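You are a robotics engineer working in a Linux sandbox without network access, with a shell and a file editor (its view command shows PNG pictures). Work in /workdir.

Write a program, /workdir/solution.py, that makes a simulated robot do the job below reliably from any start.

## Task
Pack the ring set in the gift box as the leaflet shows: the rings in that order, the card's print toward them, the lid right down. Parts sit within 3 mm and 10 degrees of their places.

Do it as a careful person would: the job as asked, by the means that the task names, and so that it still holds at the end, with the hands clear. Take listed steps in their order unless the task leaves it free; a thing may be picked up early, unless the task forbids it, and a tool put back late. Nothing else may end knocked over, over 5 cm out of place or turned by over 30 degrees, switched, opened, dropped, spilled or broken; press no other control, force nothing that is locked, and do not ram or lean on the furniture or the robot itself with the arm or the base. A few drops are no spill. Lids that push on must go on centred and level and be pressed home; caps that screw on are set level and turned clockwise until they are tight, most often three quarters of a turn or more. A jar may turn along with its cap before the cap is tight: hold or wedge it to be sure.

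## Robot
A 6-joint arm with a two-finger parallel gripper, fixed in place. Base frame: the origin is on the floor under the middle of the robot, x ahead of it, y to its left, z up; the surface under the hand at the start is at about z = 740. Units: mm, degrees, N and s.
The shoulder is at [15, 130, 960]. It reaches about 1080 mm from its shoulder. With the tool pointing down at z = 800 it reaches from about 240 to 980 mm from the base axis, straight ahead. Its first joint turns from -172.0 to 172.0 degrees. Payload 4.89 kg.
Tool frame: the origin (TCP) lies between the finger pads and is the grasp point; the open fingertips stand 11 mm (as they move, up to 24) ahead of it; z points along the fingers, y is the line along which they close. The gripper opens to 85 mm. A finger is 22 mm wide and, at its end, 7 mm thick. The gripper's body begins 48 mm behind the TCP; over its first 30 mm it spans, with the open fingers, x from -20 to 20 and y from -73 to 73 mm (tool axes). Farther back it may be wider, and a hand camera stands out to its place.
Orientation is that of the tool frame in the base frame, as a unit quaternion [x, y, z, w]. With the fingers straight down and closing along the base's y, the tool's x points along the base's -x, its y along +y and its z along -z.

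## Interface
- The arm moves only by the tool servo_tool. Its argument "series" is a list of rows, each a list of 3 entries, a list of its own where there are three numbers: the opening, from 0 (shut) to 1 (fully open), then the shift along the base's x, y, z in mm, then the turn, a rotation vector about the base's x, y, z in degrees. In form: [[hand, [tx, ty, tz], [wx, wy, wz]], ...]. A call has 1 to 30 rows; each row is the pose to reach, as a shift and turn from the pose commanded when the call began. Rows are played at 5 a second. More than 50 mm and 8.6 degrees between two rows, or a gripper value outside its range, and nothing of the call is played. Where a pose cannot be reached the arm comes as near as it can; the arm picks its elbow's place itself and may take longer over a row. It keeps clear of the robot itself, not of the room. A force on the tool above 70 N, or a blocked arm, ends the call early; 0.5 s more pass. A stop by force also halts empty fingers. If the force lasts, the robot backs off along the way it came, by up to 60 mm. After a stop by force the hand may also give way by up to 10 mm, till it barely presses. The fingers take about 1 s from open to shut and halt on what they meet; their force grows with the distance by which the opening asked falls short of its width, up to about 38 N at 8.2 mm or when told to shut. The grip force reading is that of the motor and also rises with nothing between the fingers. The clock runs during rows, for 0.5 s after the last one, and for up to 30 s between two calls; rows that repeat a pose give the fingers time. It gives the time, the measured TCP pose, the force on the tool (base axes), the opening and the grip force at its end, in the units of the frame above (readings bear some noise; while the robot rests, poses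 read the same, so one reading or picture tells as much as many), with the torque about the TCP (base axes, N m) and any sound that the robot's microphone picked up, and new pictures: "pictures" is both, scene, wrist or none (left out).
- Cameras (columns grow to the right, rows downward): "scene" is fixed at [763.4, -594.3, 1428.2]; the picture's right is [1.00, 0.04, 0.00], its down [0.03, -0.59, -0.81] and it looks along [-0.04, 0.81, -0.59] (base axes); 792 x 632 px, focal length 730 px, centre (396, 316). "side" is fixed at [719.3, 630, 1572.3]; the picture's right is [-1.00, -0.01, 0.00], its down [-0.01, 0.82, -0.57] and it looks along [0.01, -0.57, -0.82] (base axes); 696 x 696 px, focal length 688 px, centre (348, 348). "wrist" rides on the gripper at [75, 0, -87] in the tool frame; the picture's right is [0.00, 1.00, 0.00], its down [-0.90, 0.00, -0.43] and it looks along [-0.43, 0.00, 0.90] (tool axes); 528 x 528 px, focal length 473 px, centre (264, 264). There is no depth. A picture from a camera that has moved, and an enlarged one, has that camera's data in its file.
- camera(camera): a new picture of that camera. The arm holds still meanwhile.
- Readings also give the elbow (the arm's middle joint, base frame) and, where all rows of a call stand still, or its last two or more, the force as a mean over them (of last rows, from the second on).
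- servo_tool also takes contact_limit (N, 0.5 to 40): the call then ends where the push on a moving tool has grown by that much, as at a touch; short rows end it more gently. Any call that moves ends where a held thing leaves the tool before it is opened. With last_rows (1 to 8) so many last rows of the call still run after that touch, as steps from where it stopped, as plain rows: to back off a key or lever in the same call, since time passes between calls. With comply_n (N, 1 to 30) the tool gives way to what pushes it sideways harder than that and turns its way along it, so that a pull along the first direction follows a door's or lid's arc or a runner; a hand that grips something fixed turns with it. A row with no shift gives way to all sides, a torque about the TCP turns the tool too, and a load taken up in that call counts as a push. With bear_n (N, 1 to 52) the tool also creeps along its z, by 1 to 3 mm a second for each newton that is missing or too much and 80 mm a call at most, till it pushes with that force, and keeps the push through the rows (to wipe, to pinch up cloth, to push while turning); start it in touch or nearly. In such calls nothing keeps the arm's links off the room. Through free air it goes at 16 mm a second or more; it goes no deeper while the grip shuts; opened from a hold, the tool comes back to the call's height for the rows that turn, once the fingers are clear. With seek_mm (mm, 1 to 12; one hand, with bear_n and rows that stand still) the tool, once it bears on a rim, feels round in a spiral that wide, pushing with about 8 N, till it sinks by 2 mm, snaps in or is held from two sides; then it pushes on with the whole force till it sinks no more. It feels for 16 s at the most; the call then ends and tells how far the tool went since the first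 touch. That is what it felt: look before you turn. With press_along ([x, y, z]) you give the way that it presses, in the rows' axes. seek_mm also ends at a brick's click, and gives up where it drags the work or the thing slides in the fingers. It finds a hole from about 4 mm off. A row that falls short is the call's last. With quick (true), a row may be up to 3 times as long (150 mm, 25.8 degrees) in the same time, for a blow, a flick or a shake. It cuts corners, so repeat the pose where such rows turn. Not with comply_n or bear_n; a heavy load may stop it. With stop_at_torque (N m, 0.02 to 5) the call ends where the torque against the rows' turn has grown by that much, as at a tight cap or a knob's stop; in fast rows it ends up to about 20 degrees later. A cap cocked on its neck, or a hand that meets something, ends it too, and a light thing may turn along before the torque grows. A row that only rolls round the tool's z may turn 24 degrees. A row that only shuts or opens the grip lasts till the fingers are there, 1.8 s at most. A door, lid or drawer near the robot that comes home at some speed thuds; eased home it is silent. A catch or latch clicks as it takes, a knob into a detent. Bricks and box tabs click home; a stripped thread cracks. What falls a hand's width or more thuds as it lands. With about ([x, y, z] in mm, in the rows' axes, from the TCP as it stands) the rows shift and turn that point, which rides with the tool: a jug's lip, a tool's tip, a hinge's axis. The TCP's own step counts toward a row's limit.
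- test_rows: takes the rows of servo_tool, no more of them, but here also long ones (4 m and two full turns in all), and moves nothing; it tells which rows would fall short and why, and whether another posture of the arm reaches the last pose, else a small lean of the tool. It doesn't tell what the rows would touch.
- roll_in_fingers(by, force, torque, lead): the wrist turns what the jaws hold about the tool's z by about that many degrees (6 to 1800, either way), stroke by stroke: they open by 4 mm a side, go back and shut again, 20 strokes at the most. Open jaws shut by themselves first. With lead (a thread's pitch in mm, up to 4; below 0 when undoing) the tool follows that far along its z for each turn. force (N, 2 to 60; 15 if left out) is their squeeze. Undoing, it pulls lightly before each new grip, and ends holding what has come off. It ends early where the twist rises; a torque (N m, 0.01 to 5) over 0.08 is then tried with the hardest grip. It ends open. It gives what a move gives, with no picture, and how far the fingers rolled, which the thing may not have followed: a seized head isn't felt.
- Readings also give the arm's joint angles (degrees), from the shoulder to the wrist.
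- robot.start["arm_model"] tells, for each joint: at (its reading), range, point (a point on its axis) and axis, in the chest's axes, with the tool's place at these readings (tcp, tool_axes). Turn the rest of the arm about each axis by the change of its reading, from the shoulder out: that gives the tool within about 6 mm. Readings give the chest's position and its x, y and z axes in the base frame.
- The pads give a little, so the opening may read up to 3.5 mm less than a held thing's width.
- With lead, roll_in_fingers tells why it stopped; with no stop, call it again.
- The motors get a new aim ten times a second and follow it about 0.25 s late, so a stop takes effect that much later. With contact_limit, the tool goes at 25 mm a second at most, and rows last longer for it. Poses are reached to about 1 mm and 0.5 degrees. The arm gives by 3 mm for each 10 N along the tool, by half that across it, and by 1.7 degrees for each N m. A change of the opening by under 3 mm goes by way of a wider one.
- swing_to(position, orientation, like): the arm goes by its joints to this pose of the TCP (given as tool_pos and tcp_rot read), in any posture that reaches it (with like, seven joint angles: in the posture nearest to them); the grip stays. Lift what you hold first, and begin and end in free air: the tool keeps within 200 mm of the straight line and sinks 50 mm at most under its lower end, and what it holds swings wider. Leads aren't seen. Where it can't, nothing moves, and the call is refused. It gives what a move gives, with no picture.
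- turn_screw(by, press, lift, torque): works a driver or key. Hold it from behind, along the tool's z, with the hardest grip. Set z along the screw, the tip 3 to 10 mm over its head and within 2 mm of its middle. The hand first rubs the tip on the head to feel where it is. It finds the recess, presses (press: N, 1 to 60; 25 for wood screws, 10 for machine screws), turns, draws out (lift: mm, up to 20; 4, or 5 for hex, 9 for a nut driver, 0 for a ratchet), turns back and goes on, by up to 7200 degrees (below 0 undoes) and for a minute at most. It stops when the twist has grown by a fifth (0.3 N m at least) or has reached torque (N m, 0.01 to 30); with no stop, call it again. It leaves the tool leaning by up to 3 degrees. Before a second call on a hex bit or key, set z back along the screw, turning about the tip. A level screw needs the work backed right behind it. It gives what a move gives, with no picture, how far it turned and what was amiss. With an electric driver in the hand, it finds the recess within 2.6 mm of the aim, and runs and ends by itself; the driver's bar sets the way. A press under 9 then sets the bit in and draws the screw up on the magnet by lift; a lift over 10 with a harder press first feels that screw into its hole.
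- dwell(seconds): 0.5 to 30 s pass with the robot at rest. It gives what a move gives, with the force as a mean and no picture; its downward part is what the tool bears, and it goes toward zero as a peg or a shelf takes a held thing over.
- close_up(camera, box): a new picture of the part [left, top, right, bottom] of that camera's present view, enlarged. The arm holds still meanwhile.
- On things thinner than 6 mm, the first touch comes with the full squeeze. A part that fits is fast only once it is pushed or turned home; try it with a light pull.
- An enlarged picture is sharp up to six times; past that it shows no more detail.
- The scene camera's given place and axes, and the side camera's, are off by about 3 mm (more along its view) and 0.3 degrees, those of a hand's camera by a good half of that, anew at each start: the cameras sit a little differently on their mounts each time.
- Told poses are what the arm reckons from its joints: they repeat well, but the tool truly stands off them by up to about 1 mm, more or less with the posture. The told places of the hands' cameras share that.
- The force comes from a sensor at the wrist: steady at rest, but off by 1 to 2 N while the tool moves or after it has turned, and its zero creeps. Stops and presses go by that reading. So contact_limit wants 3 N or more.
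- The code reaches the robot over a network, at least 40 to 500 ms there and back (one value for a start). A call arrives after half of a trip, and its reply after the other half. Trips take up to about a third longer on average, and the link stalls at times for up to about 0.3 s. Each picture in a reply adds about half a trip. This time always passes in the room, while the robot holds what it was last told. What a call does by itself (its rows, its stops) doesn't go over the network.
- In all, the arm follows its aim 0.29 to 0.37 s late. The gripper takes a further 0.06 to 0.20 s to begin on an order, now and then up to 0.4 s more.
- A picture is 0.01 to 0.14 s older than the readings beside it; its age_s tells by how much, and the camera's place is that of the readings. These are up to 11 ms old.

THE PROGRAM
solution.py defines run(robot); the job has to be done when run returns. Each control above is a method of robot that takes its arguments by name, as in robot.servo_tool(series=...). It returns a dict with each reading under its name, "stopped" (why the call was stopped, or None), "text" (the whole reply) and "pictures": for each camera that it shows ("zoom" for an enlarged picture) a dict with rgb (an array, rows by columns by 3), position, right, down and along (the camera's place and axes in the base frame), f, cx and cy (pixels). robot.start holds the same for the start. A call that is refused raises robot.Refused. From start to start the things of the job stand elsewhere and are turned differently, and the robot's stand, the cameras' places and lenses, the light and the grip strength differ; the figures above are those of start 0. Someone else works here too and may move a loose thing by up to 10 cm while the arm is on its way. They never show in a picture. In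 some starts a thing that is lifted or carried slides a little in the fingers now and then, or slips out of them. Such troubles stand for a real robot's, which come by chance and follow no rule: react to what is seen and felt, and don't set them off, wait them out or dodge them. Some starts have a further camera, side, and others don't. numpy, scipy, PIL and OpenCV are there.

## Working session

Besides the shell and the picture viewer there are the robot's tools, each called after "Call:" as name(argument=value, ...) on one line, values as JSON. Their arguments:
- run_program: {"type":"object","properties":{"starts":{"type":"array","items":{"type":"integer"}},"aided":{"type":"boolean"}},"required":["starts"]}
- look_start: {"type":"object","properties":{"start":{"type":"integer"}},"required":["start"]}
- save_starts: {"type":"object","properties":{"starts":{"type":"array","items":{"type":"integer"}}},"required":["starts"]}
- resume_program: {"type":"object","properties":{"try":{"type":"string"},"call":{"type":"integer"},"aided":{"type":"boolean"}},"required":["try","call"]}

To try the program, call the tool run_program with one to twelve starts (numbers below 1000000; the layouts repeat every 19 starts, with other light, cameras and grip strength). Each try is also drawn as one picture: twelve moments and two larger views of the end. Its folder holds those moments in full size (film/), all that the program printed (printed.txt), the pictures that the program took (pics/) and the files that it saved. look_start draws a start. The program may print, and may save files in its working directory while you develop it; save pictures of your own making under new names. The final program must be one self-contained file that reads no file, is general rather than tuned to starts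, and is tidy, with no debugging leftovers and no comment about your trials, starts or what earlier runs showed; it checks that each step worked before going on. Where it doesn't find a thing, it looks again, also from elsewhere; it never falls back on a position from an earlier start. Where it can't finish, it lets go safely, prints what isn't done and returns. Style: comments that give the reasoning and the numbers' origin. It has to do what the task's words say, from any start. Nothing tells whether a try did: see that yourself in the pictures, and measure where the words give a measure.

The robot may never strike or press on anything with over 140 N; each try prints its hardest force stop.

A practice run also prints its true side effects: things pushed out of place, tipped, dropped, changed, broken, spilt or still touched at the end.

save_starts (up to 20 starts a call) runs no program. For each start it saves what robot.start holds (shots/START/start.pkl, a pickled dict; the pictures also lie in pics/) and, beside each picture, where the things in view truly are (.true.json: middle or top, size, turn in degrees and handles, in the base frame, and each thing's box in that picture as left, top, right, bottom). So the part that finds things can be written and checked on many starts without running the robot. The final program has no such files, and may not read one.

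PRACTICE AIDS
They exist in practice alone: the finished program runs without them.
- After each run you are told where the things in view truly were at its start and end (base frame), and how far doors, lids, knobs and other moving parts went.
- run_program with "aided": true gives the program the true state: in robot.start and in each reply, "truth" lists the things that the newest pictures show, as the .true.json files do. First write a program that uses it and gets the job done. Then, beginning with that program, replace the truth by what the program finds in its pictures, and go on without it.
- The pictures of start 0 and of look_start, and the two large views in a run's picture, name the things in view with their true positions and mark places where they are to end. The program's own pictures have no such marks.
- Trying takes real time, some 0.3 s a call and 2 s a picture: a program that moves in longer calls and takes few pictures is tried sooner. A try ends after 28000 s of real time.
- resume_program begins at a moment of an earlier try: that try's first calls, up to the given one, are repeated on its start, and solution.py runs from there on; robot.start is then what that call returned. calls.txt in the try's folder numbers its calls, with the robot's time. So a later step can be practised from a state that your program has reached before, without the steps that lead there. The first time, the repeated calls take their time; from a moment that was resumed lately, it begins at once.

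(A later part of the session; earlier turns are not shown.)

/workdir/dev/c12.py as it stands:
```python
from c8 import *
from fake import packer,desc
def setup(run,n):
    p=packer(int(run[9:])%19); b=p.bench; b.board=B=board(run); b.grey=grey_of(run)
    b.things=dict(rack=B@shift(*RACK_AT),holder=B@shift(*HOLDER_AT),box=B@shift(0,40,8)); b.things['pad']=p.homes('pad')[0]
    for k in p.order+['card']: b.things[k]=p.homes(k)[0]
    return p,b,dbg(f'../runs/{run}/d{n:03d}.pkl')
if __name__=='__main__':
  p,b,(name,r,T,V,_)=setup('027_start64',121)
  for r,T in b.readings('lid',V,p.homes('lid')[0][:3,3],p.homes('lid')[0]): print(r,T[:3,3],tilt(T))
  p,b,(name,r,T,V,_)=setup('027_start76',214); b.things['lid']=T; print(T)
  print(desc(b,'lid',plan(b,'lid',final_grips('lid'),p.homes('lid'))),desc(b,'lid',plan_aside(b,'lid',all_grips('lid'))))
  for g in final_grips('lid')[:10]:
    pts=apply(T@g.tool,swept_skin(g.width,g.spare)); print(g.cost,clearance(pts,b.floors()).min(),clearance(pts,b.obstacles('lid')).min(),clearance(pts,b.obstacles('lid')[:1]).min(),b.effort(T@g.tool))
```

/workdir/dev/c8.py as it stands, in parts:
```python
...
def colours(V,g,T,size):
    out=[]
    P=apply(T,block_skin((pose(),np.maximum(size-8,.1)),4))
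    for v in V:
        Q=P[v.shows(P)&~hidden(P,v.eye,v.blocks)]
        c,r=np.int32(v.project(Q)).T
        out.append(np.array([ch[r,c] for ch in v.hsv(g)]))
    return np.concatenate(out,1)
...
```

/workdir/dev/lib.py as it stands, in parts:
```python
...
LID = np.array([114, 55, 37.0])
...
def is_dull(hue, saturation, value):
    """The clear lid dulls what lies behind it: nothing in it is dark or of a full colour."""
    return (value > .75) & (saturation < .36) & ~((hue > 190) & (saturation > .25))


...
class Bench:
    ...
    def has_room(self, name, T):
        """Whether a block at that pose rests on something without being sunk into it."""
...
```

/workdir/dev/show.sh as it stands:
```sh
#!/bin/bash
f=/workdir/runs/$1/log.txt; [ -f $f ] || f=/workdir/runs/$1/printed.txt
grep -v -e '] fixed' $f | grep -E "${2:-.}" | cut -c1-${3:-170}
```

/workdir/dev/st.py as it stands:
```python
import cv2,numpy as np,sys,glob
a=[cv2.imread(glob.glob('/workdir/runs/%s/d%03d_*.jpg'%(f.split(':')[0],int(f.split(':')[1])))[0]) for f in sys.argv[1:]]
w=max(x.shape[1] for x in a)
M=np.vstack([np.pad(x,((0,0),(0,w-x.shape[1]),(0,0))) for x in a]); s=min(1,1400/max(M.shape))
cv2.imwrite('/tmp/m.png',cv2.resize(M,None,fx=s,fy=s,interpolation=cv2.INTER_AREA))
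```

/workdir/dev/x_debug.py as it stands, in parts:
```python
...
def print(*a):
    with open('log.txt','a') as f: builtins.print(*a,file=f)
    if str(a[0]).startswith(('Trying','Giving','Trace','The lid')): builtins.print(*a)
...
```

Call:
run_program(starts=[100,101,102,103,104,105,106,107,108,109,110,111], aided=false)

```text
start 100: the program ran to its end; ended at 1071 s after 685 calls; force stops 0; side effects: none; picture: runs/028_start100/film.png
truly, at the start (base frame, mm): ring pad middle [742.0, 326.0, 758.0], turned 153.0 degrees; green stone ring middle [689.0, 174.0, 766.0], turned 86.0 degrees; orange stone ring middle [621.0, 236.0, 766.0], turned 177.0 degrees; purple stone ring middle [665.0, 51.0, 754.0], turned 102.0 degrees; teal stone ring middle [535.0, 115.0, 744.0], turned -18.0 degrees; care card middle [821.0, -28.0, 771.0], turned -45.0 degrees; clear lid middle [999.0, 39.0, 769.0], turned 51.0 degrees; pink stone ring middle [626.0, 167.0, 772.0], turned -45.0 degrees; ring packing board middle [768.0, 117.0, 754.0], turned -45.0 degrees; blue gift box middle [796.0, 146.0, 760.0], turned -45.0 degrees
truly, at the end (base frame, mm): ring pad middle [797.0, 146.0, 767.0], turned -45.0 degrees; green stone ring middle [766.0, 168.0, 781.0], turned 134.0 degrees; orange stone ring middle [783.0, 150.0, 781.0], turned 135.0 degrees; purple stone ring middle [801.0, 132.0, 781.0], turned 134.0 degrees; teal stone ring middle [819.0, 114.0, 781.0], turned -45.0 degrees; care card middle [809.0, 157.0, 783.0], turned -45.0 degrees; clear lid middle [797.0, 146.0, 786.0], turned 135.0 degrees; blue gift box middle [797.0, 146.0, 760.0], turned -45.0 degrees; ring packing board middle [768.0, 117.0, 754.0], turned -45.0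 degrees; pink stone ring middle [627.0, 167.0, 772.0], turned -45.0 degrees; ring set leaflet middle [989.0, 358.0, 873.0], turned -52.0 degrees
Trying again: the pad is no longer where it was.
Trying again: the card does not go in.
Trying again: the card does not go in.
Trying again: a pose is out of the arm's reach.
The lid is in its place.

start 101: the program ran to its end; ended at 852 s after 423 calls; force stops 0; side effects: none; picture: runs/028_start101/film.png
truly, at the start (base frame, mm): ring pad middle [741.0, 18.0, 763.0], turned 33.0 degrees; green stone ring middle [664.0, 193.0, 766.0], turned 0.0 degrees; orange stone ring middle [592.0, 230.0, 751.0], turned 26.0 degrees; purple stone ring middle [711.0, 134.0, 766.0], turned 53.0 degrees; teal stone ring middle [576.0, 134.0, 744.0], turned -49.0 degrees; care card middle [856.0, -63.0, 771.0], turned -45.0 degrees; clear lid middle [970.0, 78.0, 768.0], turned 54.0 degrees; pink stone ring middle [662.0, 132.0, 772.0], turned -45.0 degrees
truly, at the end (base frame, mm): ring pad middle [832.0, 110.0, 767.0], turned -45.0 degrees; green stone ring middle [800.0, 132.0, 781.0], turned -45.0 degrees; orange stone ring middle [819.0, 114.0, 781.0], turned 135.0 degrees; purple stone ring middle [837.0, 95.0, 781.0], turned 135.0 degrees; teal stone ring middle [854.0, 78.0, 781.0], turned -45.0 degrees; care card middle [844.0, 121.0, 783.0], turned -45.0 degrees; clear lid middle [832.0, 110.0, 786.0], turned 135.0 degrees; blue gift box middle [832.0, 110.0, 760.0], turned -45.0 degrees; ring packing board middle [803.0, 82.0, 754.0], turned -45.0 degrees; pink stone ring middle [662.0, 132.0, 772.0], turned -45.0 degrees; ring set leaflet middle [1045.0, 277.0, 873.0], turned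 -51.0 degrees
The lid is in its place.

start 102: the program ran to its end; ended at 1150 s after 606 calls; force stops 0; side effects: none; picture: runs/028_start102/film.png
truly, at the start (base frame, mm): ring pad middle [795.0, -30.0, 763.0], turned 136.0 degrees; green stone ring middle [606.0, 22.0, 754.0], turned -95.0 degrees; orange stone ring middle [527.0, 164.0, 744.0], turned -39.0 degrees; purple stone ring middle [630.0, -12.0, 744.0], turned -49.0 degrees; teal stone ring middle [521.0, 98.0, 754.0], turned -116.0 degrees; care card middle [856.0, -134.0, 771.0], turned -45.0 degrees; clear lid middle [945.0, -28.0, 770.0], turned 137.0 degrees
truly, at the end (base frame, mm): ring pad middle [832.0, 40.0, 767.0], turned -46.0 degrees; green stone ring middle [801.0, 62.0, 781.0], turned -47.0 degrees; orange stone ring middle [819.0, 44.0, 781.0], turned -46.0 degrees; purple stone ring middle [836.0, 26.0, 781.0], turned -47.0 degrees; teal stone ring middle [853.0, 7.0, 781.0], turned -46.0 degrees; care card middle [844.0, 50.0, 783.0], turned -45.0 degrees; clear lid middle [833.0, 40.0, 786.0], turned 134.0 degrees; blue gift box middle [832.0, 40.0, 760.0], turned -45.0 degrees; ring packing board middle [803.0, 11.0, 754.0], turned -45.0 degrees; pink stone ring middle [662.0, 61.0, 772.0], turned -45.0 degrees; ring set leaflet middle [991.0, 195.0, 873.0], turned -46.0 degrees
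Trying again: the orange ring is no longer where it was.
Trying again: the lid does not go in.
The lid is in its place.

start 103: the program ran to its end; ended at 914 s after 445 calls; force stops 0; side effects: none; picture: runs/028_start103/film.png
truly, at the start (base frame, mm): ring pad middle [585.0, 210.0, 763.0], turned -125.0 degrees; green stone ring middle [474.0, -3.0, 744.0], turned 163.0 degrees; orange stone ring middle [420.0, 99.0, 744.0], turned -147.0 degrees; purple stone ring middle [600.0, 107.0, 766.0], turned 8.0 degrees; teal stone ring middle [472.0, 165.0, 766.0], turned 28.0 degrees; care card middle [750.0, -98.0, 771.0], turned -45.0 degrees; clear lid middle [832.0, -5.0, 770.0], turned -172.0 degrees; pink stone ring middle [556.0, 96.0, 772.0], turned -45.0 degrees; blue gift box middle [725.0, 75.0, 760.0], turned -45.0 degrees; ring packing board middle [697.0, 47.0, 754.0], turned -45.0 degrees
truly, at the end (base frame, mm): ring pad middle [726.0, 75.0, 767.0], turned -45.0 degrees; green stone ring middle [695.0, 97.0, 781.0], turned 135.0 degrees; orange stone ring middle [713.0, 79.0, 781.0], turned 135.0 degrees; purple stone ring middle [731.0, 61.0, 781.0], turned -45.0 degrees; teal stone ring middle [749.0, 43.0, 781.0], turned -45.0 degrees; care card middle [737.0, 86.0, 783.0], turned -45.0 degrees; clear lid middle [727.0, 75.0, 786.0], turned 135.0 degrees; blue gift box middle [726.0, 75.0, 760.0], turned -45.0 degrees; ring packing board middle [697.0, 47.0, 754.0], turned -45.0 degrees; pink stone ring middle [556.0, 96.0, 772.0], turned -45.0 degrees; ring set leaflet middle [949.0, 256.0, 873.0], turned -45.0 degrees
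Trying again: the green ring is no longer where it was.
The lid is in its place.

start 104: the program ran to its end; ended at 802 s after 396 calls; force stops 0; side effects: none; picture: runs/028_start104/film.png
truly, at the start (base frame, mm): ring pad middle [654.0, 238.0, 762.0], turned -144.0 degrees; green stone ring middle [486.0, 30.0, 754.0], turned -140.0 degrees; orange stone ring middle [403.0, 162.0, 744.0], turned 49.0 degrees; purple stone ring middle [532.0, 78.0, 766.0], turned -134.0 degrees; teal stone ring middle [525.0, 201.0, 766.0], turned -60.0 degrees; care card middle [715.0, -63.0, 771.0], turned -45.0 degrees; clear lid middle [849.0, -41.0, 770.0], turned 75.0 degrees; pink stone ring middle [520.0, 132.0, 772.0], turned -45.0 degrees; blue gift box middle [690.0, 110.0, 760.0], turned -45.0 degrees; ring packing board middle [662.0, 82.0, 754.0], turned -45.0 degrees
truly, at the end (base frame, mm): ring pad middle [690.0, 110.0, 767.0], turned -45.0 degrees; green stone ring middle [658.0, 131.0, 781.0], turned -45.0 degrees; orange stone ring middle [677.0, 113.0, 781.0], turned -45.0 degrees; purple stone ring middle [694.0, 96.0, 781.0], turned -46.0 degrees; teal stone ring middle [713.0, 78.0, 781.0], turned -46.0 degrees; care card middle [701.0, 121.0, 783.0], turned -44.0 degrees; clear lid middle [690.0, 109.0, 786.0], turned 135.0 degrees; blue gift box middle [690.0, 110.0, 760.0], turned -45.0 degrees; ring packing board middle [662.0, 82.0, 754.0], turned -45.0 degrees; pink stone ring middle [520.0, 132.0, 772.0], turned -45.0 degrees; ring set leaflet middle [897.0, 278.0, 873.0], turned -48.0 degrees
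The lid is in its place.

start 105: the program ran to its end; ended at 813 s after 387 calls; force stops 0; side effects: none; picture: runs/028_start105/film.png
truly, at the start (base frame, mm): ring pad middle [708.0, 228.0, 763.0], turned -52.0 degrees; green stone ring middle [660.0, 22.0, 766.0], turned -77.0 degrees; orange stone ring middle [673.0, 107.0, 766.0], turned 68.0 degrees; purple stone ring middle [756.0, -12.0, 766.0], turned 77.0 degrees; teal stone ring middle [641.0, 144.0, 766.0], turned 117.0 degrees; care card middle [856.0, -134.0, 771.0], turned -45.0 degrees; clear lid middle [1037.0, -71.0, 768.0], turned 157.0 degrees; pink stone ring middle [662.0, 61.0, 772.0], turned -45.0 degrees; ring packing board middle [803.0, 11.0, 754.0], turned -45.0 degrees
truly, at the end (base frame, mm): ring pad middle [833.0, 39.0, 767.0], turned -45.0 degrees; green stone ring middle [801.0, 61.0, 781.0], turned -46.0 degrees; orange stone ring middle [819.0, 43.0, 781.0], turned 135.0 degrees; purple stone ring middle [837.0, 25.0, 781.0], turned 134.0 degrees; teal stone ring middle [855.0, 7.0, 781.0], turned 135.0 degrees; care card middle [843.0, 50.0, 783.0], turned -45.0 degrees; clear lid middle [833.0, 39.0, 786.0], turned 135.0 degrees; blue gift box middle [832.0, 39.0, 760.0], turned -45.0 degrees; ring packing board middle [803.0, 11.0, 754.0], turned -45.0 degrees; pink stone ring middle [662.0, 61.0, 772.0], turned -45.0 degrees; ring set leaflet middle [1049.0, 192.0, 873.0], turned -42.0 degrees
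The lid is in its place.

start 106: the program ran to its end; ended at 751 s after 387 calls; force stops 0; side effects: none; picture: runs/028_start106/film.png
truly, at the start (base frame, mm): ring pad middle [650.0, 269.0, 763.0], turned 77.0 degrees; green stone ring middle [556.0, 53.0, 754.0], turned -9.0 degrees; orange stone ring middle [547.0, 238.0, 744.0], turned -63.0 degrees; purple stone ring middle [618.0, 58.0, 766.0], turned 175.0 degrees; teal stone ring middle [569.0, 108.0, 766.0], turned 148.0 degrees; care card middle [821.0, -98.0, 771.0], turned -45.0 degrees; clear lid middle [918.0, 10.0, 770.0], turned 140.0 degrees; pink stone ring middle [626.0, 96.0, 772.0], turned -45.0 degrees; ring packing board middle [768.0, 47.0, 754.0], turned -45.0 degrees; blue gift box middle [796.0, 75.0, 760.0], turned -45.0 degrees
truly, at the end (base frame, mm): ring pad middle [797.0, 74.0, 767.0], turned -45.0 degrees; green stone ring middle [764.0, 97.0, 781.0], turned -45.0 degrees; orange stone ring middle [783.0, 78.0, 781.0], turned -45.0 degrees; purple stone ring middle [801.0, 60.0, 781.0], turned 135.0 degrees; teal stone ring middle [819.0, 42.0, 781.0], turned 134.0 degrees; care card middle [809.0, 86.0, 783.0], turned -45.0 degrees; clear lid middle [797.0, 74.0, 786.0], turned 135.0 degrees; blue gift box middle [797.0, 75.0, 760.0], turned -45.0 degrees; ring packing board middle [768.0, 47.0, 754.0], turned -45.0 degrees; pink stone ring middle [627.0, 96.0, 772.0], turned -45.0 degrees; ring set leaflet middle [980.0, 287.0, 873.0], turned -46.0 degrees
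Trying again: the pad is no longer where it was.
The lid is in its place.

start 107: the program ran to its end; ended at 816 s after 439 calls; force stops 0; side effects: none; picture: runs/028_start107/film.png
truly, at the start (base frame, mm): ring pad middle [586.0, 265.0, 763.0], turned 78.0 degrees; green stone ring middle [641.0, 130.0, 766.0], turned -12.0 degrees; orange stone ring middle [437.0, 170.0, 754.0], turned 164.0 degrees; purple stone ring middle [510.0, -23.0, 744.0], turned -77.0 degrees; teal stone ring middle [510.0, 49.0, 744.0], turned -174.0 degrees; care card middle [750.0, -98.0, 771.0], turned -45.0 degrees; clear lid middle [903.0, 12.0, 767.0], turned -11.0 degrees; pink stone ring middle [556.0, 96.0, 772.0], turned -45.0 degrees; ring packing board middle [697.0, 47.0, 754.0], turned -45.0 degrees; blue gift box middle [725.0, 75.0, 760.0], turned -45.0 degrees
truly, at the end (base frame, mm): ring pad middle [726.0, 75.0, 767.0], turned -46.0 degrees; green stone ring middle [694.0, 97.0, 781.0], turned -46.0 degrees; orange stone ring middle [712.0, 79.0, 781.0], turned 134.0 degrees; purple stone ring middle [730.0, 61.0, 781.0], turned -45.0 degrees; teal stone ring middle [748.0, 43.0, 781.0], turned 134.0 degrees; care card middle [738.0, 86.0, 783.0], turned -46.0 degrees; clear lid middle [726.0, 75.0, 786.0], turned -46.0 degrees; blue gift box middle [726.0, 75.0, 760.0], turned -45.0 degrees; ring packing board middle [697.0, 47.0, 754.0], turned -45.0 degrees; pink stone ring middle [556.0, 96.0, 772.0], turned -45.0 degrees; ring set leaflet middle [901.0, 284.0, 873.0], turned -46.0 degrees
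The lid is in its place.

start 108: the program ran to its end; ended at 837 s after 488 calls; force stops 0; side effects: none; picture: runs/028_start108/film.png
truly, at the start (base frame, mm): ring pad middle [672.0, 303.0, 761.0], turned 83.0 degrees; green stone ring middle [654.0, 49.0, 766.0], turned -172.0 degrees; orange stone ring middle [537.0, 141.0, 766.0], turned -172.0 degrees; purple stone ring middle [541.0, 42.0, 754.0], turned 58.0 degrees; teal stone ring middle [571.0, 209.0, 766.0], turned -169.0 degrees; care card middle [786.0, -63.0, 771.0], turned -45.0 degrees; clear lid middle [904.0, -5.0, 770.0], turned -50.0 degrees; pink stone ring middle [591.0, 132.0, 772.0], turned -45.0 degrees
truly, at the end (base frame, mm): ring pad middle [762.0, 110.0, 767.0], turned -45.0 degrees; green stone ring middle [729.0, 132.0, 781.0], turned -45.0 degrees; orange stone ring middle [747.0, 114.0, 781.0], turned 135.0 degrees; purple stone ring middle [765.0, 96.0, 781.0], turned -46.0 degrees; teal stone ring middle [784.0, 78.0, 781.0], turned 135.0 degrees; care card middle [773.0, 122.0, 783.0], turned -44.0 degrees; clear lid middle [761.0, 110.0, 786.0], turned -45.0 degrees; blue gift box middle [761.0, 110.0, 760.0], turned -45.0 degrees; ring packing board middle [733.0, 82.0, 754.0], turned -45.0 degrees; pink stone ring middle [591.0, 132.0, 772.0], turned -45.0 degrees; ring set leaflet middle [954.0, 294.0, 873.0], turned -45.0 degrees
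Trying again: stopped in row 14: the held thing left the tool.
The lid is in its place.

start 109: the program ran to its end; ended at 794 s after 406 calls; force stops 0; side effects: none; picture: runs/028_start109/film.png
truly, at the start (base frame, mm): ring pad middle [665.0, 208.0, 763.0], turned -171.0 degrees; green stone ring middle [610.0, -70.0, 754.0], turned 81.0 degrees; orange stone ring middle [532.0, 38.0, 744.0], turned 121.0 degrees; purple stone ring middle [657.0, -161.0, 744.0], turned 150.0 degrees; teal stone ring middle [673.0, 102.0, 766.0], turned -172.0 degrees; care card middle [821.0, -169.0, 771.0], turned -45.0 degrees; clear lid middle [983.0, -159.0, 769.0], turned -152.0 degrees; pink stone ring middle [626.0, 25.0, 772.0], turned -45.0 degrees
truly, at the end (base frame, mm): ring pad middle [797.0, 4.0, 767.0], turned -45.0 degrees; green stone ring middle [765.0, 26.0, 781.0], turned 135.0 degrees; orange stone ring middle [784.0, 8.0, 781.0], turned 135.0 degrees; purple stone ring middle [802.0, -10.0, 781.0], turned 135.0 degrees; teal stone ring middle [820.0, -28.0, 781.0], turned 134.0 degrees; care card middle [808.0, 16.0, 783.0], turned -45.0 degrees; clear lid middle [798.0, 4.0, 786.0], turned -45.0 degrees; blue gift box middle [797.0, 4.0, 760.0], turned -45.0 degrees; ring packing board middle [768.0, -24.0, 754.0], turned -45.0 degrees; pink stone ring middle [627.0, 25.0, 772.0], turned -45.0 degrees; ring set leaflet middle [983.0, 168.0, 873.0], turned -42.0 degrees
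The lid is in its place.

start 110: the program ran to its end; ended at 832 s after 406 calls; force stops 0; side effects: none; picture: runs/028_start110/film.png
truly, at the start (base frame, mm): ring pad middle [626.0, 249.0, 763.0], turned 153.0 degrees; green stone ring middle [596.0, 87.0, 766.0], turned -87.0 degrees; orange stone ring middle [449.0, 204.0, 754.0], turned 179.0 degrees; purple stone ring middle [553.0, -18.0, 744.0], turned -180.0 degrees; teal stone ring middle [486.0, 128.0, 766.0], turned -9.0 degrees; care card middle [750.0, -98.0, 771.0], turned -45.0 degrees; clear lid middle [807.0, -29.0, 770.0], turned 80.0 degrees; pink stone ring middle [556.0, 96.0, 772.0], turned -45.0 degrees; ring packing board middle [697.0, 47.0, 754.0], turned -45.0 degrees; blue gift box middle [725.0, 75.0, 760.0], turned -45.0 degrees; ring set leaflet middle [890.0, 221.0, 873.0], turned -43.0 degrees
truly, at the end (base frame, mm): ring pad middle [727.0, 75.0, 767.0], turned -45.0 degrees; green stone ring middle [695.0, 97.0, 781.0], turned -45.0 degrees; orange stone ring middle [713.0, 79.0, 781.0], turned 135.0 degrees; purple stone ring middle [731.0, 61.0, 781.0], turned 135.0 degrees; teal stone ring middle [750.0, 43.0, 781.0], turned -45.0 degrees; care card middle [738.0, 87.0, 783.0], turned -45.0 degrees; clear lid middle [728.0, 75.0, 786.0], turned 135.0 degrees; blue gift box middle [727.0, 75.0, 760.0], turned -45.0 degrees; ring packing board middle [697.0, 47.0, 754.0], turned -45.0 degrees; pink stone ring middle [556.0, 96.0, 772.0], turned -45.0 degrees; ring set leaflet middle [890.0, 221.0, 873.0], turned -43.0 degrees
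The lid is in its place.

start 111: the program ran to its end; ended at 987 s after 504 calls; force stops 0; side effects: none; picture: runs/028_start111/film.png
truly, at the start (base frame, mm): ring pad middle [499.0, 249.0, 758.0], turned 15.0 degrees; green stone ring middle [633.0, 40.0, 754.0], turned 165.0 degrees; orange stone ring middle [534.0, 189.0, 744.0], turned 122.0 degrees; purple stone ring middle [704.0, 77.0, 766.0], turned 149.0 degrees; teal stone ring middle [568.0, 141.0, 744.0], turned -62.0 degrees; care card middle [821.0, -28.0, 771.0], turned -45.0 degrees; clear lid middle [863.0, 40.0, 770.0], turned -148.0 degrees; pink stone ring middle [626.0, 167.0, 772.0], turned -45.0 degrees; ring packing board middle [768.0, 117.0, 754.0], turned -45.0 degrees; blue gift box middle [796.0, 146.0, 760.0], turned -45.0 degrees
truly, at the end (base frame, mm): ring pad middle [797.0, 145.0, 767.0], turned -45.0 degrees; green stone ring middle [765.0, 167.0, 781.0], turned 135.0 degrees; orange stone ring middle [783.0, 149.0, 781.0], turned -46.0 degrees; purple stone ring middle [801.0, 131.0, 781.0], turned 134.0 degrees; teal stone ring middle [819.0, 113.0, 781.0], turned 134.0 degrees; care card middle [808.0, 157.0, 783.0], turned -45.0 degrees; clear lid middle [797.0, 146.0, 786.0], turned 135.0 degrees; blue gift box middle [797.0, 146.0, 760.0], turned -45.0 degrees; ring packing board middle [768.0, 117.0, 754.0], turned -45.0 degrees; pink stone ring middle [627.0, 167.0, 772.0], turned -45.0 degrees; ring set leaflet middle [958.0, 330.0, 873.0], turned -31.0 degrees
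Trying again: stopped in row 6: the held thing left the tool.
The lid is in its place.
```

```bash
cd /workdir/dev; ./show.sh 028_start100 . 250 | sed -n '/gripped card/,$p' | grep -v -e settled | sed -E 's/ F \[.*//; s/ +/ /g; s/ [0-9]+s\]/]/' | head -100 | cut -c1-140
```

```text
[293] gripped card w 0.8 19.9
[297] target pad #43 0.76/1 at [797. 145.9 766.2] yaw -45.1 tilt 0.4 d [ 0.24 0.21 0. -0. 0. -0.04]
[299] held card #44 0.79/2 at [808.4 157. 803. ] yaw -44.9 tilt 2.6 d [ 1.2 0.49 0.4 2.05 -1.56 -0.16]
 [306] NOTE stopped in row 5: the force on the tool changed by as much as was aske {}
[306] lowered card [ 0.76 0.33 12.8 -0.24 0.12 -0.23] w 0.8 19.6
[310] target pad #45 0.82/1 at [797. 146. 766.2] yaw -45.1 tilt 0.4 d [ 0.14 0.27 0. -0. 0. -0.03]
[312] held card #46 0.74/2 at [807.9 156.5 803.6] yaw -45.0 tilt 1.5 d [ 0.16 -0.09 0.25 -0.67 1.1 0.24]
 [319] NOTE stopped in row 5: the force on the tool changed by as much as was aske {}
[319] lowered card [ 0.77 -0.37 12.87 -0.13 -0.03 0.08] w 0.8 19.4
[323] target pad #47 0.29/1 at [796.7 145.8 766.2] yaw -45.1 tilt 0.4 d [ 0.06 -0.02 0. -0. 0. 0.02]
Trying again: the pad is no longer where it was.
[327] plan card 10 w 1.1 spare 7 cost 7 slants 10 11 goal [822.87 -27.13 771.22]
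[330] target holder #48 0.15/1 at [822.6 -26.9 758.2] yaw -45.0 tilt 0.0 d [-0.32 -0. -0. 0. 0. -0. ]
[332] held card #49 0.48/3 at [822.3 -27.7 789.4] yaw -45.0 tilt 0.4 d [-0.18 0.03 -0.87 0.31 0. -0.04]
 [339] NOTE stopped in row 6: the force on the tool changed by as much as was aske {}
[339] lowered card [-0.4 0.74 9.86 0.19 -0.29 -0.1 ] w 0.8 19.7
[343] target holder #50 0.86/1 at [822.1 -27.5 758.2] yaw -45.0 tilt 0.0 d [-0.34 -0.81 -0. 0. 0. 0.02]
[345] held card #51 0.56/3 at [822.3 -27.3 790.3] yaw -45.4 tilt 1.4 d [-0.35 -0.2 0.24 -0.99 0.72 -0.36]
 [352] NOTE stopped in row 6: the force on the tool changed by as much as was aske {}
[352] lowered card [-0.16 -0.06 9.7 0.14 0.22 0.14] w 0.8 19.8
[356] target holder #52 0.97/1 at [822. -27.5 758.2] yaw -45.0 tilt 0.0 d [-0.33 -0.83 -0. 0. 0. 0.02]
[358] held card #53 0.58/3 at [817.7 -22.9 791.4] yaw -44.5 tilt 3.2 d [-6.39 0.15 0.85 0.29 -3.04 0.33]
[361] target holder #54 0.14/1 at [822.9 -27.1 758.2] yaw -45.0 tilt 0.0 d [-0. 0. -0. 0. 0. -0.]
[363] held card #55 0.57/3 at [826.8 -32.3 787.5] yaw -45.1 tilt 2.6 d [ 6.61 -0.16 -2.82 -0.4 2.46 -0.11]
 [370] NOTE stopped in row 7: the force on the tool changed by as much as was aske {}
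[370] lowered card [ 0.59 0.85 8.48 -0.44 0.07 -0.12] w 0.8 19.4
[374] target holder #56 0.97/1 at [822. -27.5 758.2] yaw -45.0 tilt 0.0 d [-0.35 -0.82 -0. 0. 0. 0.02]
[376] held card #57 0.57/3 at [822.7 -27. 790.2] yaw -44.6 tilt 0.7 d [-0.44 -0.18 0.5 -0.38 0.37 0.46]
 [383] NOTE stopped in row 7: the force on the tool changed by as much as was aske {}
[383] lowered card [ 1.02 0.16 8.78 0.3 -0.32 0.32] w 0.8 19.2
[387] target holder #58 0.98/1 at [822.1 -27.6 758.2] yaw -45.0 tilt 0.0 d [-0.25 -0.84 -0. 0. 0. 0.02]
[389] held card #59 0.55/3 at [821.7 -27.4 790.7] yaw -45.7 tilt 0.2 d [-0.17 0.06 0.72 0.12 0.28 -0.65]
 [396] NOTE stopped in row 5: the force on the tool changed by as much as was aske {}
[396] lowered card [ 0.61 0.67 9.38 -0.02 0.17 -0.37] w 0.8 19.1
[400] target holder #60 0.98/1 at [822.1 -27.5 758.2] yaw -45.0 tilt 0.0 d [-0.22 -0.81 -0. 0. 0. 0.02]
[402] held card #61 0.54/3 at [822.3 -27.6 790.6] yaw -44.8 tilt 0.5 d [ 0.01 0.11 0.15 0.13 -0.14 -0.12]
 [406] NOTE stopped in row 6: the force on the tool changed by as much as was aske {}
[406] lowered card [ 0.46 0.11 9.32 -0.06 0.1 0.03] w 0.8 19.6
[410] target holder #62 0.84/1 at [822.1 -27.4 758.2] yaw -45.0 tilt 0.0 d [-0.34 -0.79 -0. 0. 0. 0.02]
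[412] held card #63 0.55/3 at [821.9 -27.6 790.2] yaw -45.0 tilt 0.1 d [ 0.03 0.01 0.07 0.13 0.15 -0.18]
 [418] NOTE stopped in row 7: the force on the tool changed by as much as was aske {}
[418] lowered card [-0.11 0.13 9.79 0.03 0.15 -0.14] w 0.8 19.8
[422] target holder #64 0.98/1 at [822.1 -27.5 758.2] yaw -45.0 tilt 0.0 d [-0.28 -0.82 -0. 0. 0. 0.02]
[424] held card #65 0.60/3 at [817.9 -22.9 790.5] yaw -44.3 tilt 2.8 d [-6.4 0.19 1.03 0.08 -2.94 0.68]
 [431] NOTE stopped in row 4: the force on the tool changed by as much as was aske {}
[431] lowered card [-0.34 -0.06 12.07 -0.29 -0.17 0.04] w 0.8 18.9
Trying again: the card does not go in.
[435] plan card 10 w 1.1 spare 7 cost 7 slants 13 13 goal [822.87 -27.13 771.22]
[438] target holder #66 0.98/1 at [822.3 -27.8 758.2] yaw -45.0 tilt 0.0 d [ 0.14 -0.87 0. 0. -0. 0.02]
[440] held card #67 0.59/3 at [823.3 -27.7 789.7] yaw -43.9 tilt 0.6 d [ 0.59 -0.24 -0.55 -0.31 -0.8 0.89]
 [446] NOTE stopped in row 4: the force on the tool changed by as much as was aske {}
[446] lowered card [ 0.17 -0.11 12.18 -0.09 -0.28 -0.01] w 0.8 19.8
[450] target holder #68 0.98/1 at [822.3 -27.7 758.2] yaw -45.0 tilt 0.0 d [ 0.04 -0.79 0. 0. 0. 0.02]
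[452] held card #69 0.62/3 at [822.6 -28. 790.4] yaw -45.7 tilt 1.4 d [ 0.14 0.25 -0.1 0.34 1.4 -0.68]
 [459] NOTE stopped in row 4: the force on the tool changed by as much as was aske {}
[459] lowered card [ 0.02 -0.58 11.62 0.06 0.16 -0.22] w 0.8 19.8
[463] target holder #70 0.89/1 at [822.3 -27.5 758.2] yaw -45.0 tilt 0.0 d [-0.15 -0.71 0. 0. 0. 0.01]
[465] held card #71 0.60/3 at [821.7 -27.2 789.9] yaw -45.4 tilt 0.8 d [ 0.05 0.1 0.46 0.32 0.55 -0.34]
 [472] NOTE stopped in row 5: the force on the tool changed by as much as was aske {}
[472] lowered card [ 0.26 0.13 11.14 -0.22 -0.2 0.14] w 0.8 19.5
[476] target holder #72 0.05/1 at [822.7 -27. 758.2] yaw -45.0 tilt 0.0 d [-0.24 0. -0. 0. 0. -0. ]
[478] held card #73 0.57/3 at [826.2 -31.8 788. ] yaw -44.9 tilt 1.3 d [ 5.94 -0.16 -2.25 -0.17 1.15 -0.09]
 [485] NOTE stopped in row 7: the force on the tool changed by as much as was aske {}
[485] lowered card [-0.51 -0.01 8.67 -0.26 0.18 -0.02] w 0.8 20.3
[489] target holder #74 0.98/1 at [822.2 -27.4 758.2] yaw -45.0 tilt 0.0 d [-0.33 -0.68 -0. 0. 0. 0.02]
[491] held card #75 0.57/3 at [822.7 -27.2 790.6] yaw -45.0 tilt 1.1 d [-0.37 -0.18 1. -0.58 0.72 0.01]
 [494] NOTE stopped in row 6: the force on the tool changed by as much as was aske {}
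[494] lowered card [ 0.13 0.11 9.86 0.4 -0.26 0.01] w 0.8 19.5
[498] target holder #76 0.91/1 at [822.1 -27.5 758.2] yaw -45.0 tilt 0.0 d [-0.28 -0.84 -0. 0. 0. 0.02]
[500] held card #77 0.57/3 at [821.8 -27.6 789.8] yaw -45.0 tilt 0.3 d [-0.08 0.09 -0.17 0.23 -0.36 -0.04]
 [507] NOTE stopped in row 7: the force on the tool changed by as much as was aske {}
[507] lowered card [-0.55 0. 9.43 -0.31 -0.04 -0.06] w 0.8 19.5
[511] target holder #78 0.97/1 at [822. -27.5 758.2] yaw -45.0 tilt 0.0 d [-0.34 -0.86 -0. 0. 0. 0.02]
[513] held card #79 0.60/3 at [817.8 -23. 791.5] yaw -44.4 tilt 3.0 d [-6.61 0.27 0.98 0.23 -2.82 0.57]
[516] target holder #80 0.98/1 at [822.2 -27.7 758.2] yaw -45.0 tilt 0.0 d [-0.07 -0.86 0. 0. 0. 0.02]
[518] held card #81 0.65/3 at [827. -32.4 790.1] yaw -45.2 tilt 2.4 d [ 6.93 -0.02 -0.51 0.24 2.09 -0.34]
 [521] NOTE stopped in row 5: the force on the tool changed by as much as was aske {}
[521] lowered card [-0.24 0.2 10.86 -0.13 0.11 -0.34] w 0.8 19.8
[525] target holder #82 0.86/1 at [822.1 -27.5 758.2] yaw -45.0 tilt 0.0 d [-0.32 -0.79 -0. 0. 0. 0.02]
[527] held card #83 0.57/3 at [822. -27.6 789.8] yaw -44.9 tilt 0.7 d [-0.24 0.12 0.21 0.55 0.61 -0.14]
 [534] NOTE stopped in row 6: the force on the tool changed by as much as was aske {}
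[534] lowered card [ 0.25 -0.39 10.44 0.17 -0.02 0.06] w 0.8 19.1
Trying again: the card does not go in.
[538] plan card 9 w 1.1 spare 7 cost 7 slants 10 10 goal [822.87 -27.13 771.22]
[541] target holder #84 0.91/1 at [822.1 -27.5 758.2] yaw -45.0 tilt 0.0 d [-0.29 -0.83 -0. 0. 0. 0.02]
[543] held card #85 0.58/3 at [822.5 -27. 789.5] yaw -45.0 tilt 1.0 d [-0.02 -0.34 -0.66 -1.22 -0.05 -0.09]
 [546] NOTE stopped in row 6: the force on the tool changed by as much as was aske {}
[546] lowered card [ 0.06 -0.37 10.25 -0.53 0.09 -0.05] w 0.8 19.3
[550] target holder #86 0.97/1 at [822.1 -27.5 758.2] yaw -45.0 tilt 0.0 d [-0.3 -0.84 -0. 0. 0. 0.02]
[552] held card #87 0.58/3 at [821.7 -27.3 789.8] yaw -45.0 tilt 0.4 d [ 0. 0.13 0.15 0.47 0.08 -0.08]
 [555] NOTE stopped in row 16: the force on the tool changed by as much as was ask {}
[555] lowered card [ 0.12 0.16 0.27 0.37 -0.15 -0.06] w 0.8 19.6
[565] stock card w 85.2 0.1
[570] expect card #88 0.91/2 at [821.5 -27.5 771.7] yaw -44.9 tilt 0.8 d [-0.31 -0.8 0.2 -1.17 -0.14 0.15]
[574] expect card #89 0.85/2 at [821.3 -27.3 771.8] yaw -45.0 tilt 2.5 d [-0.29 0.03 0.07 -1.73 0.19 -0.16]
[574] home card [ 140.01 -120.74 -10.47 -2.52 0.2 0.06] w 85.2 0.1
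[574] plan card 25 w 1.1 spare 7 cost 7 slants 11 10 goal [807.95 157.13 782.24]
[577] last card #90 0.84/1 at [821. -27.4 771.8] yaw -45.0 tilt 2.5 d [-0.06 -0.31 -0.01 0. 0. 0.03]
[580] gripped card w 1.2 19.8
[584] target pad #91 0.67/1 at [797.1 145.9 766.2] yaw -45.1 tilt 0.4 d [ 0.24 0.29 0. -0. 0. -0.03]
```

```bash
cd /workdir/dev; ./show.sh 028_start102 . 250 | sed -n '/gripped lid/,$p' | grep -v -e settled -e NOTE | sed -E 's/ F \[.*//; s/ +/ /g; s/ [0-9]+s\]/]/' | head -60 | cut -c1-140
```

```text
[404] gripped lid w 55.3 21.7
[408] target pad #58 0.91/1 at [831.6 39.2 766.9] yaw -45.5 tilt 0.4 d [-0.12 -0.12 -0. -0. 0. -0.01]
[410] held lid #59 0.65/2 at [831.5 38.9 822.9] yaw 134.8 tilt 0.7 d [-0.28 0.09 -0.51 0.56 0.05 0.08]
[417] lowered lid [ 0.21 0.38 0.1 -0.14 -0.13 -0.2 ] w 55.3 21.4
[425] expect lid #60 0.00/2 at [831.8 39.8 786.8] yaw 134.3 tilt 0.8 d [ 0.22 -0.22 0.24 -0.74 0.04 0.01]
[425] measure lid #61 0.00/2 at [825.5 33.7 777.9] yaw 134.1 tilt 89.4
[425] tumbled lid #62 0.00/2 at [828.9 39.7 783.8] yaw -46.2 tilt 6.2
[429] measure lid #63 0.00/2 at [837.1 45.5 772.6] yaw 134.9 tilt 94.0
[429] tumbled lid #64 0.78/2 at [831.9 39.7 786.6] yaw 134.4 tilt 178.5
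[429] home lid [ 0.27 -0.56 0.16 178.57 -0.1 -0.76] w 85.1 0.1
[429] plan lid 140
[429] plan lid 90
[429] plan lid 81 w 55.0 spare 16 cost 31 slants 46 45 goal [705.16 123.88 809.31]
[433] last lid #65 0.67/1 at [832. 39.9 786.6] yaw 134.5 tilt 178.5 d [ 0.14 0.18 0.01 0. -0. -0.04]
[436] gripped lid w 55.3 21.4
[440] held lid #66 0.79/1 at [705.1 123.5 824.2] yaw -44.7 tilt 89.9 d [ 0. -0.38 0.17 1.4 0.11 0.39]
[443] lowered lid [ 0.16 -0.19 -0.11 0.13 0.14 -0.02] w 55.3 21.0
[451] expect lid #67 0.86/2 at [705.1 124.4 808.8] yaw -173.2 tilt 90.1 d [-0.48 0.36 0.57 0.07 -0.3 -0.15]
[451] home lid [-149.52 -30.55 22.37 0.52 -90.11 0.3 ] w 85.1 0.1
[451] plan lid 74 w 55.0 spare 16 cost 22 slants 58 32 goal [831.73 39.13 786.41]
[455] pressed lid 875.0265323785559 w 0.0 25.7
[459] last lid #68 0.70/1 at [704.9 124.3 808.5] yaw -169.8 tilt 90.1 d [-0.31 -0.21 0.09 -0. -0. -0.03]
[462] gripped lid w 54.7 21.4
[467] target pad #69 0.67/1 at [831.7 39. 766.9] yaw -45.5 tilt 0.4 d [ 0.06 -0.14 -0. 0. 0. -0.04]
[469] held lid #70 0.82/1 at [832.2 38.7 823. ] yaw -45.4 tilt 0.1 d [-0.4 -0.05 -0.05 -0.36 0.19 0.13]
[473] target pad #71 0.68/1 at [831.8 39.1 766.9] yaw -45.5 tilt 0.4 d [ 0.03 -0.05 -0. -0. 0. -0.03]
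[475] held lid #72 0.81/1 at [831.5 39.1 822.4] yaw -45.4 tilt 0.2 d [-0.01 -0. 0. -0.05 0.01 0. ]
[479] target pad #73 0.69/1 at [831.8 39.1 766.9] yaw -45.5 tilt 0.4 d [ 0.06 0.01 -0. -0. 0. -0.03]
[481] held lid #74 0.82/1 at [831.3 39.3 823.1] yaw -45.9 tilt 0.3 d [-0.06 -0. -0.09 -0.04 -0.02 -0.01]
[485] target pad #75 0.67/1 at [831.8 39.1 766.9] yaw -45.5 tilt 0.4 d [ 0.05 -0.03 -0.01 0. -0. -0.02]
[487] held lid #76 0.82/1 at [831.4 39.3 822.9] yaw -45.6 tilt 0.2 d [-0. 0.06 -0.01 0.09 -0.01 0. ]
[491] target pad #77 0.66/1 at [831.8 39.1 766.9] yaw -45.5 tilt 0.4 d [ 0.08 -0.04 -0. 0. -0. -0.03]
[493] held lid #78 0.81/1 at [831.2 39.2 823.3] yaw -45.6 tilt 0.1 d [-0.01 0.01 -0.01 -0.03 -0.01 -0.01]
[497] target pad #79 0.62/1 at [831.7 39. 766.9] yaw -45.5 tilt 0.4 d [ 0.08 -0.22 -0. 0. -0. -0.03]
[499] held lid #80 0.81/1 at [831.3 39. 823. ] yaw -45.6 tilt 0.4 d [ 0.06 0.02 -0.11 -0.02 0.01 0. ]
[503] target pad #81 0.59/1 at [831.8 39. 766.9] yaw -45.5 tilt 0.4 d [ 0.08 -0.11 -0. 0. -0. -0.03]
[505] held lid #82 0.82/1 at [831.4 39.3 823.1] yaw -45.6 tilt 0.2 d [-0.02 -0. -0. 0.04 -0. -0.01]
[509] target pad #83 0.63/1 at [831.8 39.2 766.9] yaw -45.5 tilt 0.4 d [ 0.04 0.04 -0. 0. -0. -0.03]
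[511] held lid #84 0.81/1 at [831.7 39.2 823. ] yaw -45.6 tilt 0.4 d [ 0.02 -0. -0.01 0. 0.01 0.01]
Trying again: the lid does not go in.
[515] plan lid 66 w 55.0 spare 16 cost 22 slants 32 32 goal [705.16 123.88 770.81]
[517] held lid #85 0.86/1 at [705.2 124. 785.4] yaw -45.1 tilt 0.2 d [ 0.06 -0.01 0.03 0.06 -0.06 -0.04]
[524] lowered lid [ 0.04 -0.25 -0.71 0.18 0.08 0.36] w 54.7 21.1
[539] expect lid #86 0.91/2 at [705.8 123.5 770.7] yaw -44.6 tilt 0.4 d [ 0.57 0.39 0.53 -0.32 -0.46 0.06]
[539] home lid [-148.44 -30.68 -15.75 -0.25 -0.27 0.89] w 85.1 0.1
[539] plan lid 2 w 55.0 spare 16 cost 0 slants 0 0 goal [831.73 39.13 786.41]
[543] pressed lid 765.1828639732915 w 0.0 28.8
[549] expect lid #87 0.79/2 at [705.5 123.2 770.8] yaw -44.6 tilt 179.8 d [ 0.03 0.41 -0.16 0.36 -0.13 -0.02]
[549] home lid [ 148.41 31.09 -15.59 1.42 -179.85 0.18] w 85.1 0.0
[549] plan lid 140
[549] plan lid 90
[549] plan lid 79 w 55.0 spare 16 cost 31 slants 45 45 goal [705.16 123.88 809.31]
[552] last lid #88 0.89/1 at [705.8 123.1 770.8] yaw -44.6 tilt 179.8 d [ 0.25 -0.09 0.05 -0. -0. 0.01]
[555] gripped lid w 55.3 21.1
[559] held lid #89 0.69/1 at [705.4 123.1 824.6] yaw 31.0 tilt 90.1 d [-0.22 -0.01 0.66 0.05 -0.14 -0.35]
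[562] lowered lid [ 0.12 0.06 -0.03 -0.12 -0.14 0. ] w 55.3 21.7
[570] expect lid #90 0.82/2 at [706.2 123.3 808.4] yaw -76.5 tilt 90.0 d [-0.93 -0.24 1.05 -0.37 -0.2 -0. ]
[570] home lid [148.01 30.51 22. 0.07 -90.02 0.09] w 85.1 0.1
[570] plan lid 73 w 55.0 spare 16 cost 22 slants 58 32 goal [831.73 39.13 786.41]
[573] pressed lid 875.0461719458364 w 0.0 25.6
```

```bash
cd /workdir/dev; ls x_*; grep -l seek_mm *.py old/* 2>/dev/null; sed -n 292,308p ../runs/028_start100/calls.txt; grep -E "board|expect pad" ../runs/028_start100/log.txt | head -4| cut -c1-150; cat > c13.py <<'EOF'
from c12 import *
p,b,(name,r,T,V,_)=setup('028_start102',60)
h,s,v=colours(V,b.grey,T,LID); print(b.grey,b.has_room('lid',T),is_dull(h,s,v).mean(),(v>.75).mean(),(s<.36).mean(),((h>190)&(s>.25)).mean(),len(h))
EOF
python3 c13.py; python3 st.py 028_start102:60 028_start100:44 028_start100:53
```

```text
x_collect.py
x_debug.py
x_drop.py
x_fine.py
x_push.py
292 537.4 s servo_tool
293 538.7 s servo_tool
294 540.7 s servo_tool
295 544.1 s servo_tool
296 544.2 s close_up
297 544.4 s close_up
298 544.6 s close_up
299 544.8 s close_up
300 546.6 s servo_tool
301 547.8 s servo_tool
302 548.9 s servo_tool
303 550.1 s servo_tool
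304 551.3 s servo_tool
305 552.5 s servo_tool
306 554.1 s servo_tool
307 555.3 s servo_tool
308 556.9 s servo_tool
[26 40s] board 0.8771023215190474 [769.8  117.81 752.22] -44.98440540086205 w 85.2 0.1 F [0.4, 1.5, 0.4]
[69 149s] expect pad #9 0.94/2 at [743.2 326.5 758.1] yaw 152.6 tilt 11.2 d [-0.1  -0.07  0.46  0.86 -0.24  0.15]
[97 195s] expect pad #13 0.90/2 at [796.7 146.1 766.9] yaw -45.0 tilt 2.1 d [-0.35  0.06  0.06  2.23  0.11  0.19]
[606 922s] expect pad #94 0.88/2 at [797.2 146.1 767.2] yaw -45.4 tilt 1.0 d [ 0.23  0.57  0.97  0.62  0.19 -0.33]
[177. 172. 162.] True 0.7389558232931727 0.7532989099254159 0.9919678714859438 0.006310958118187034 1743
```

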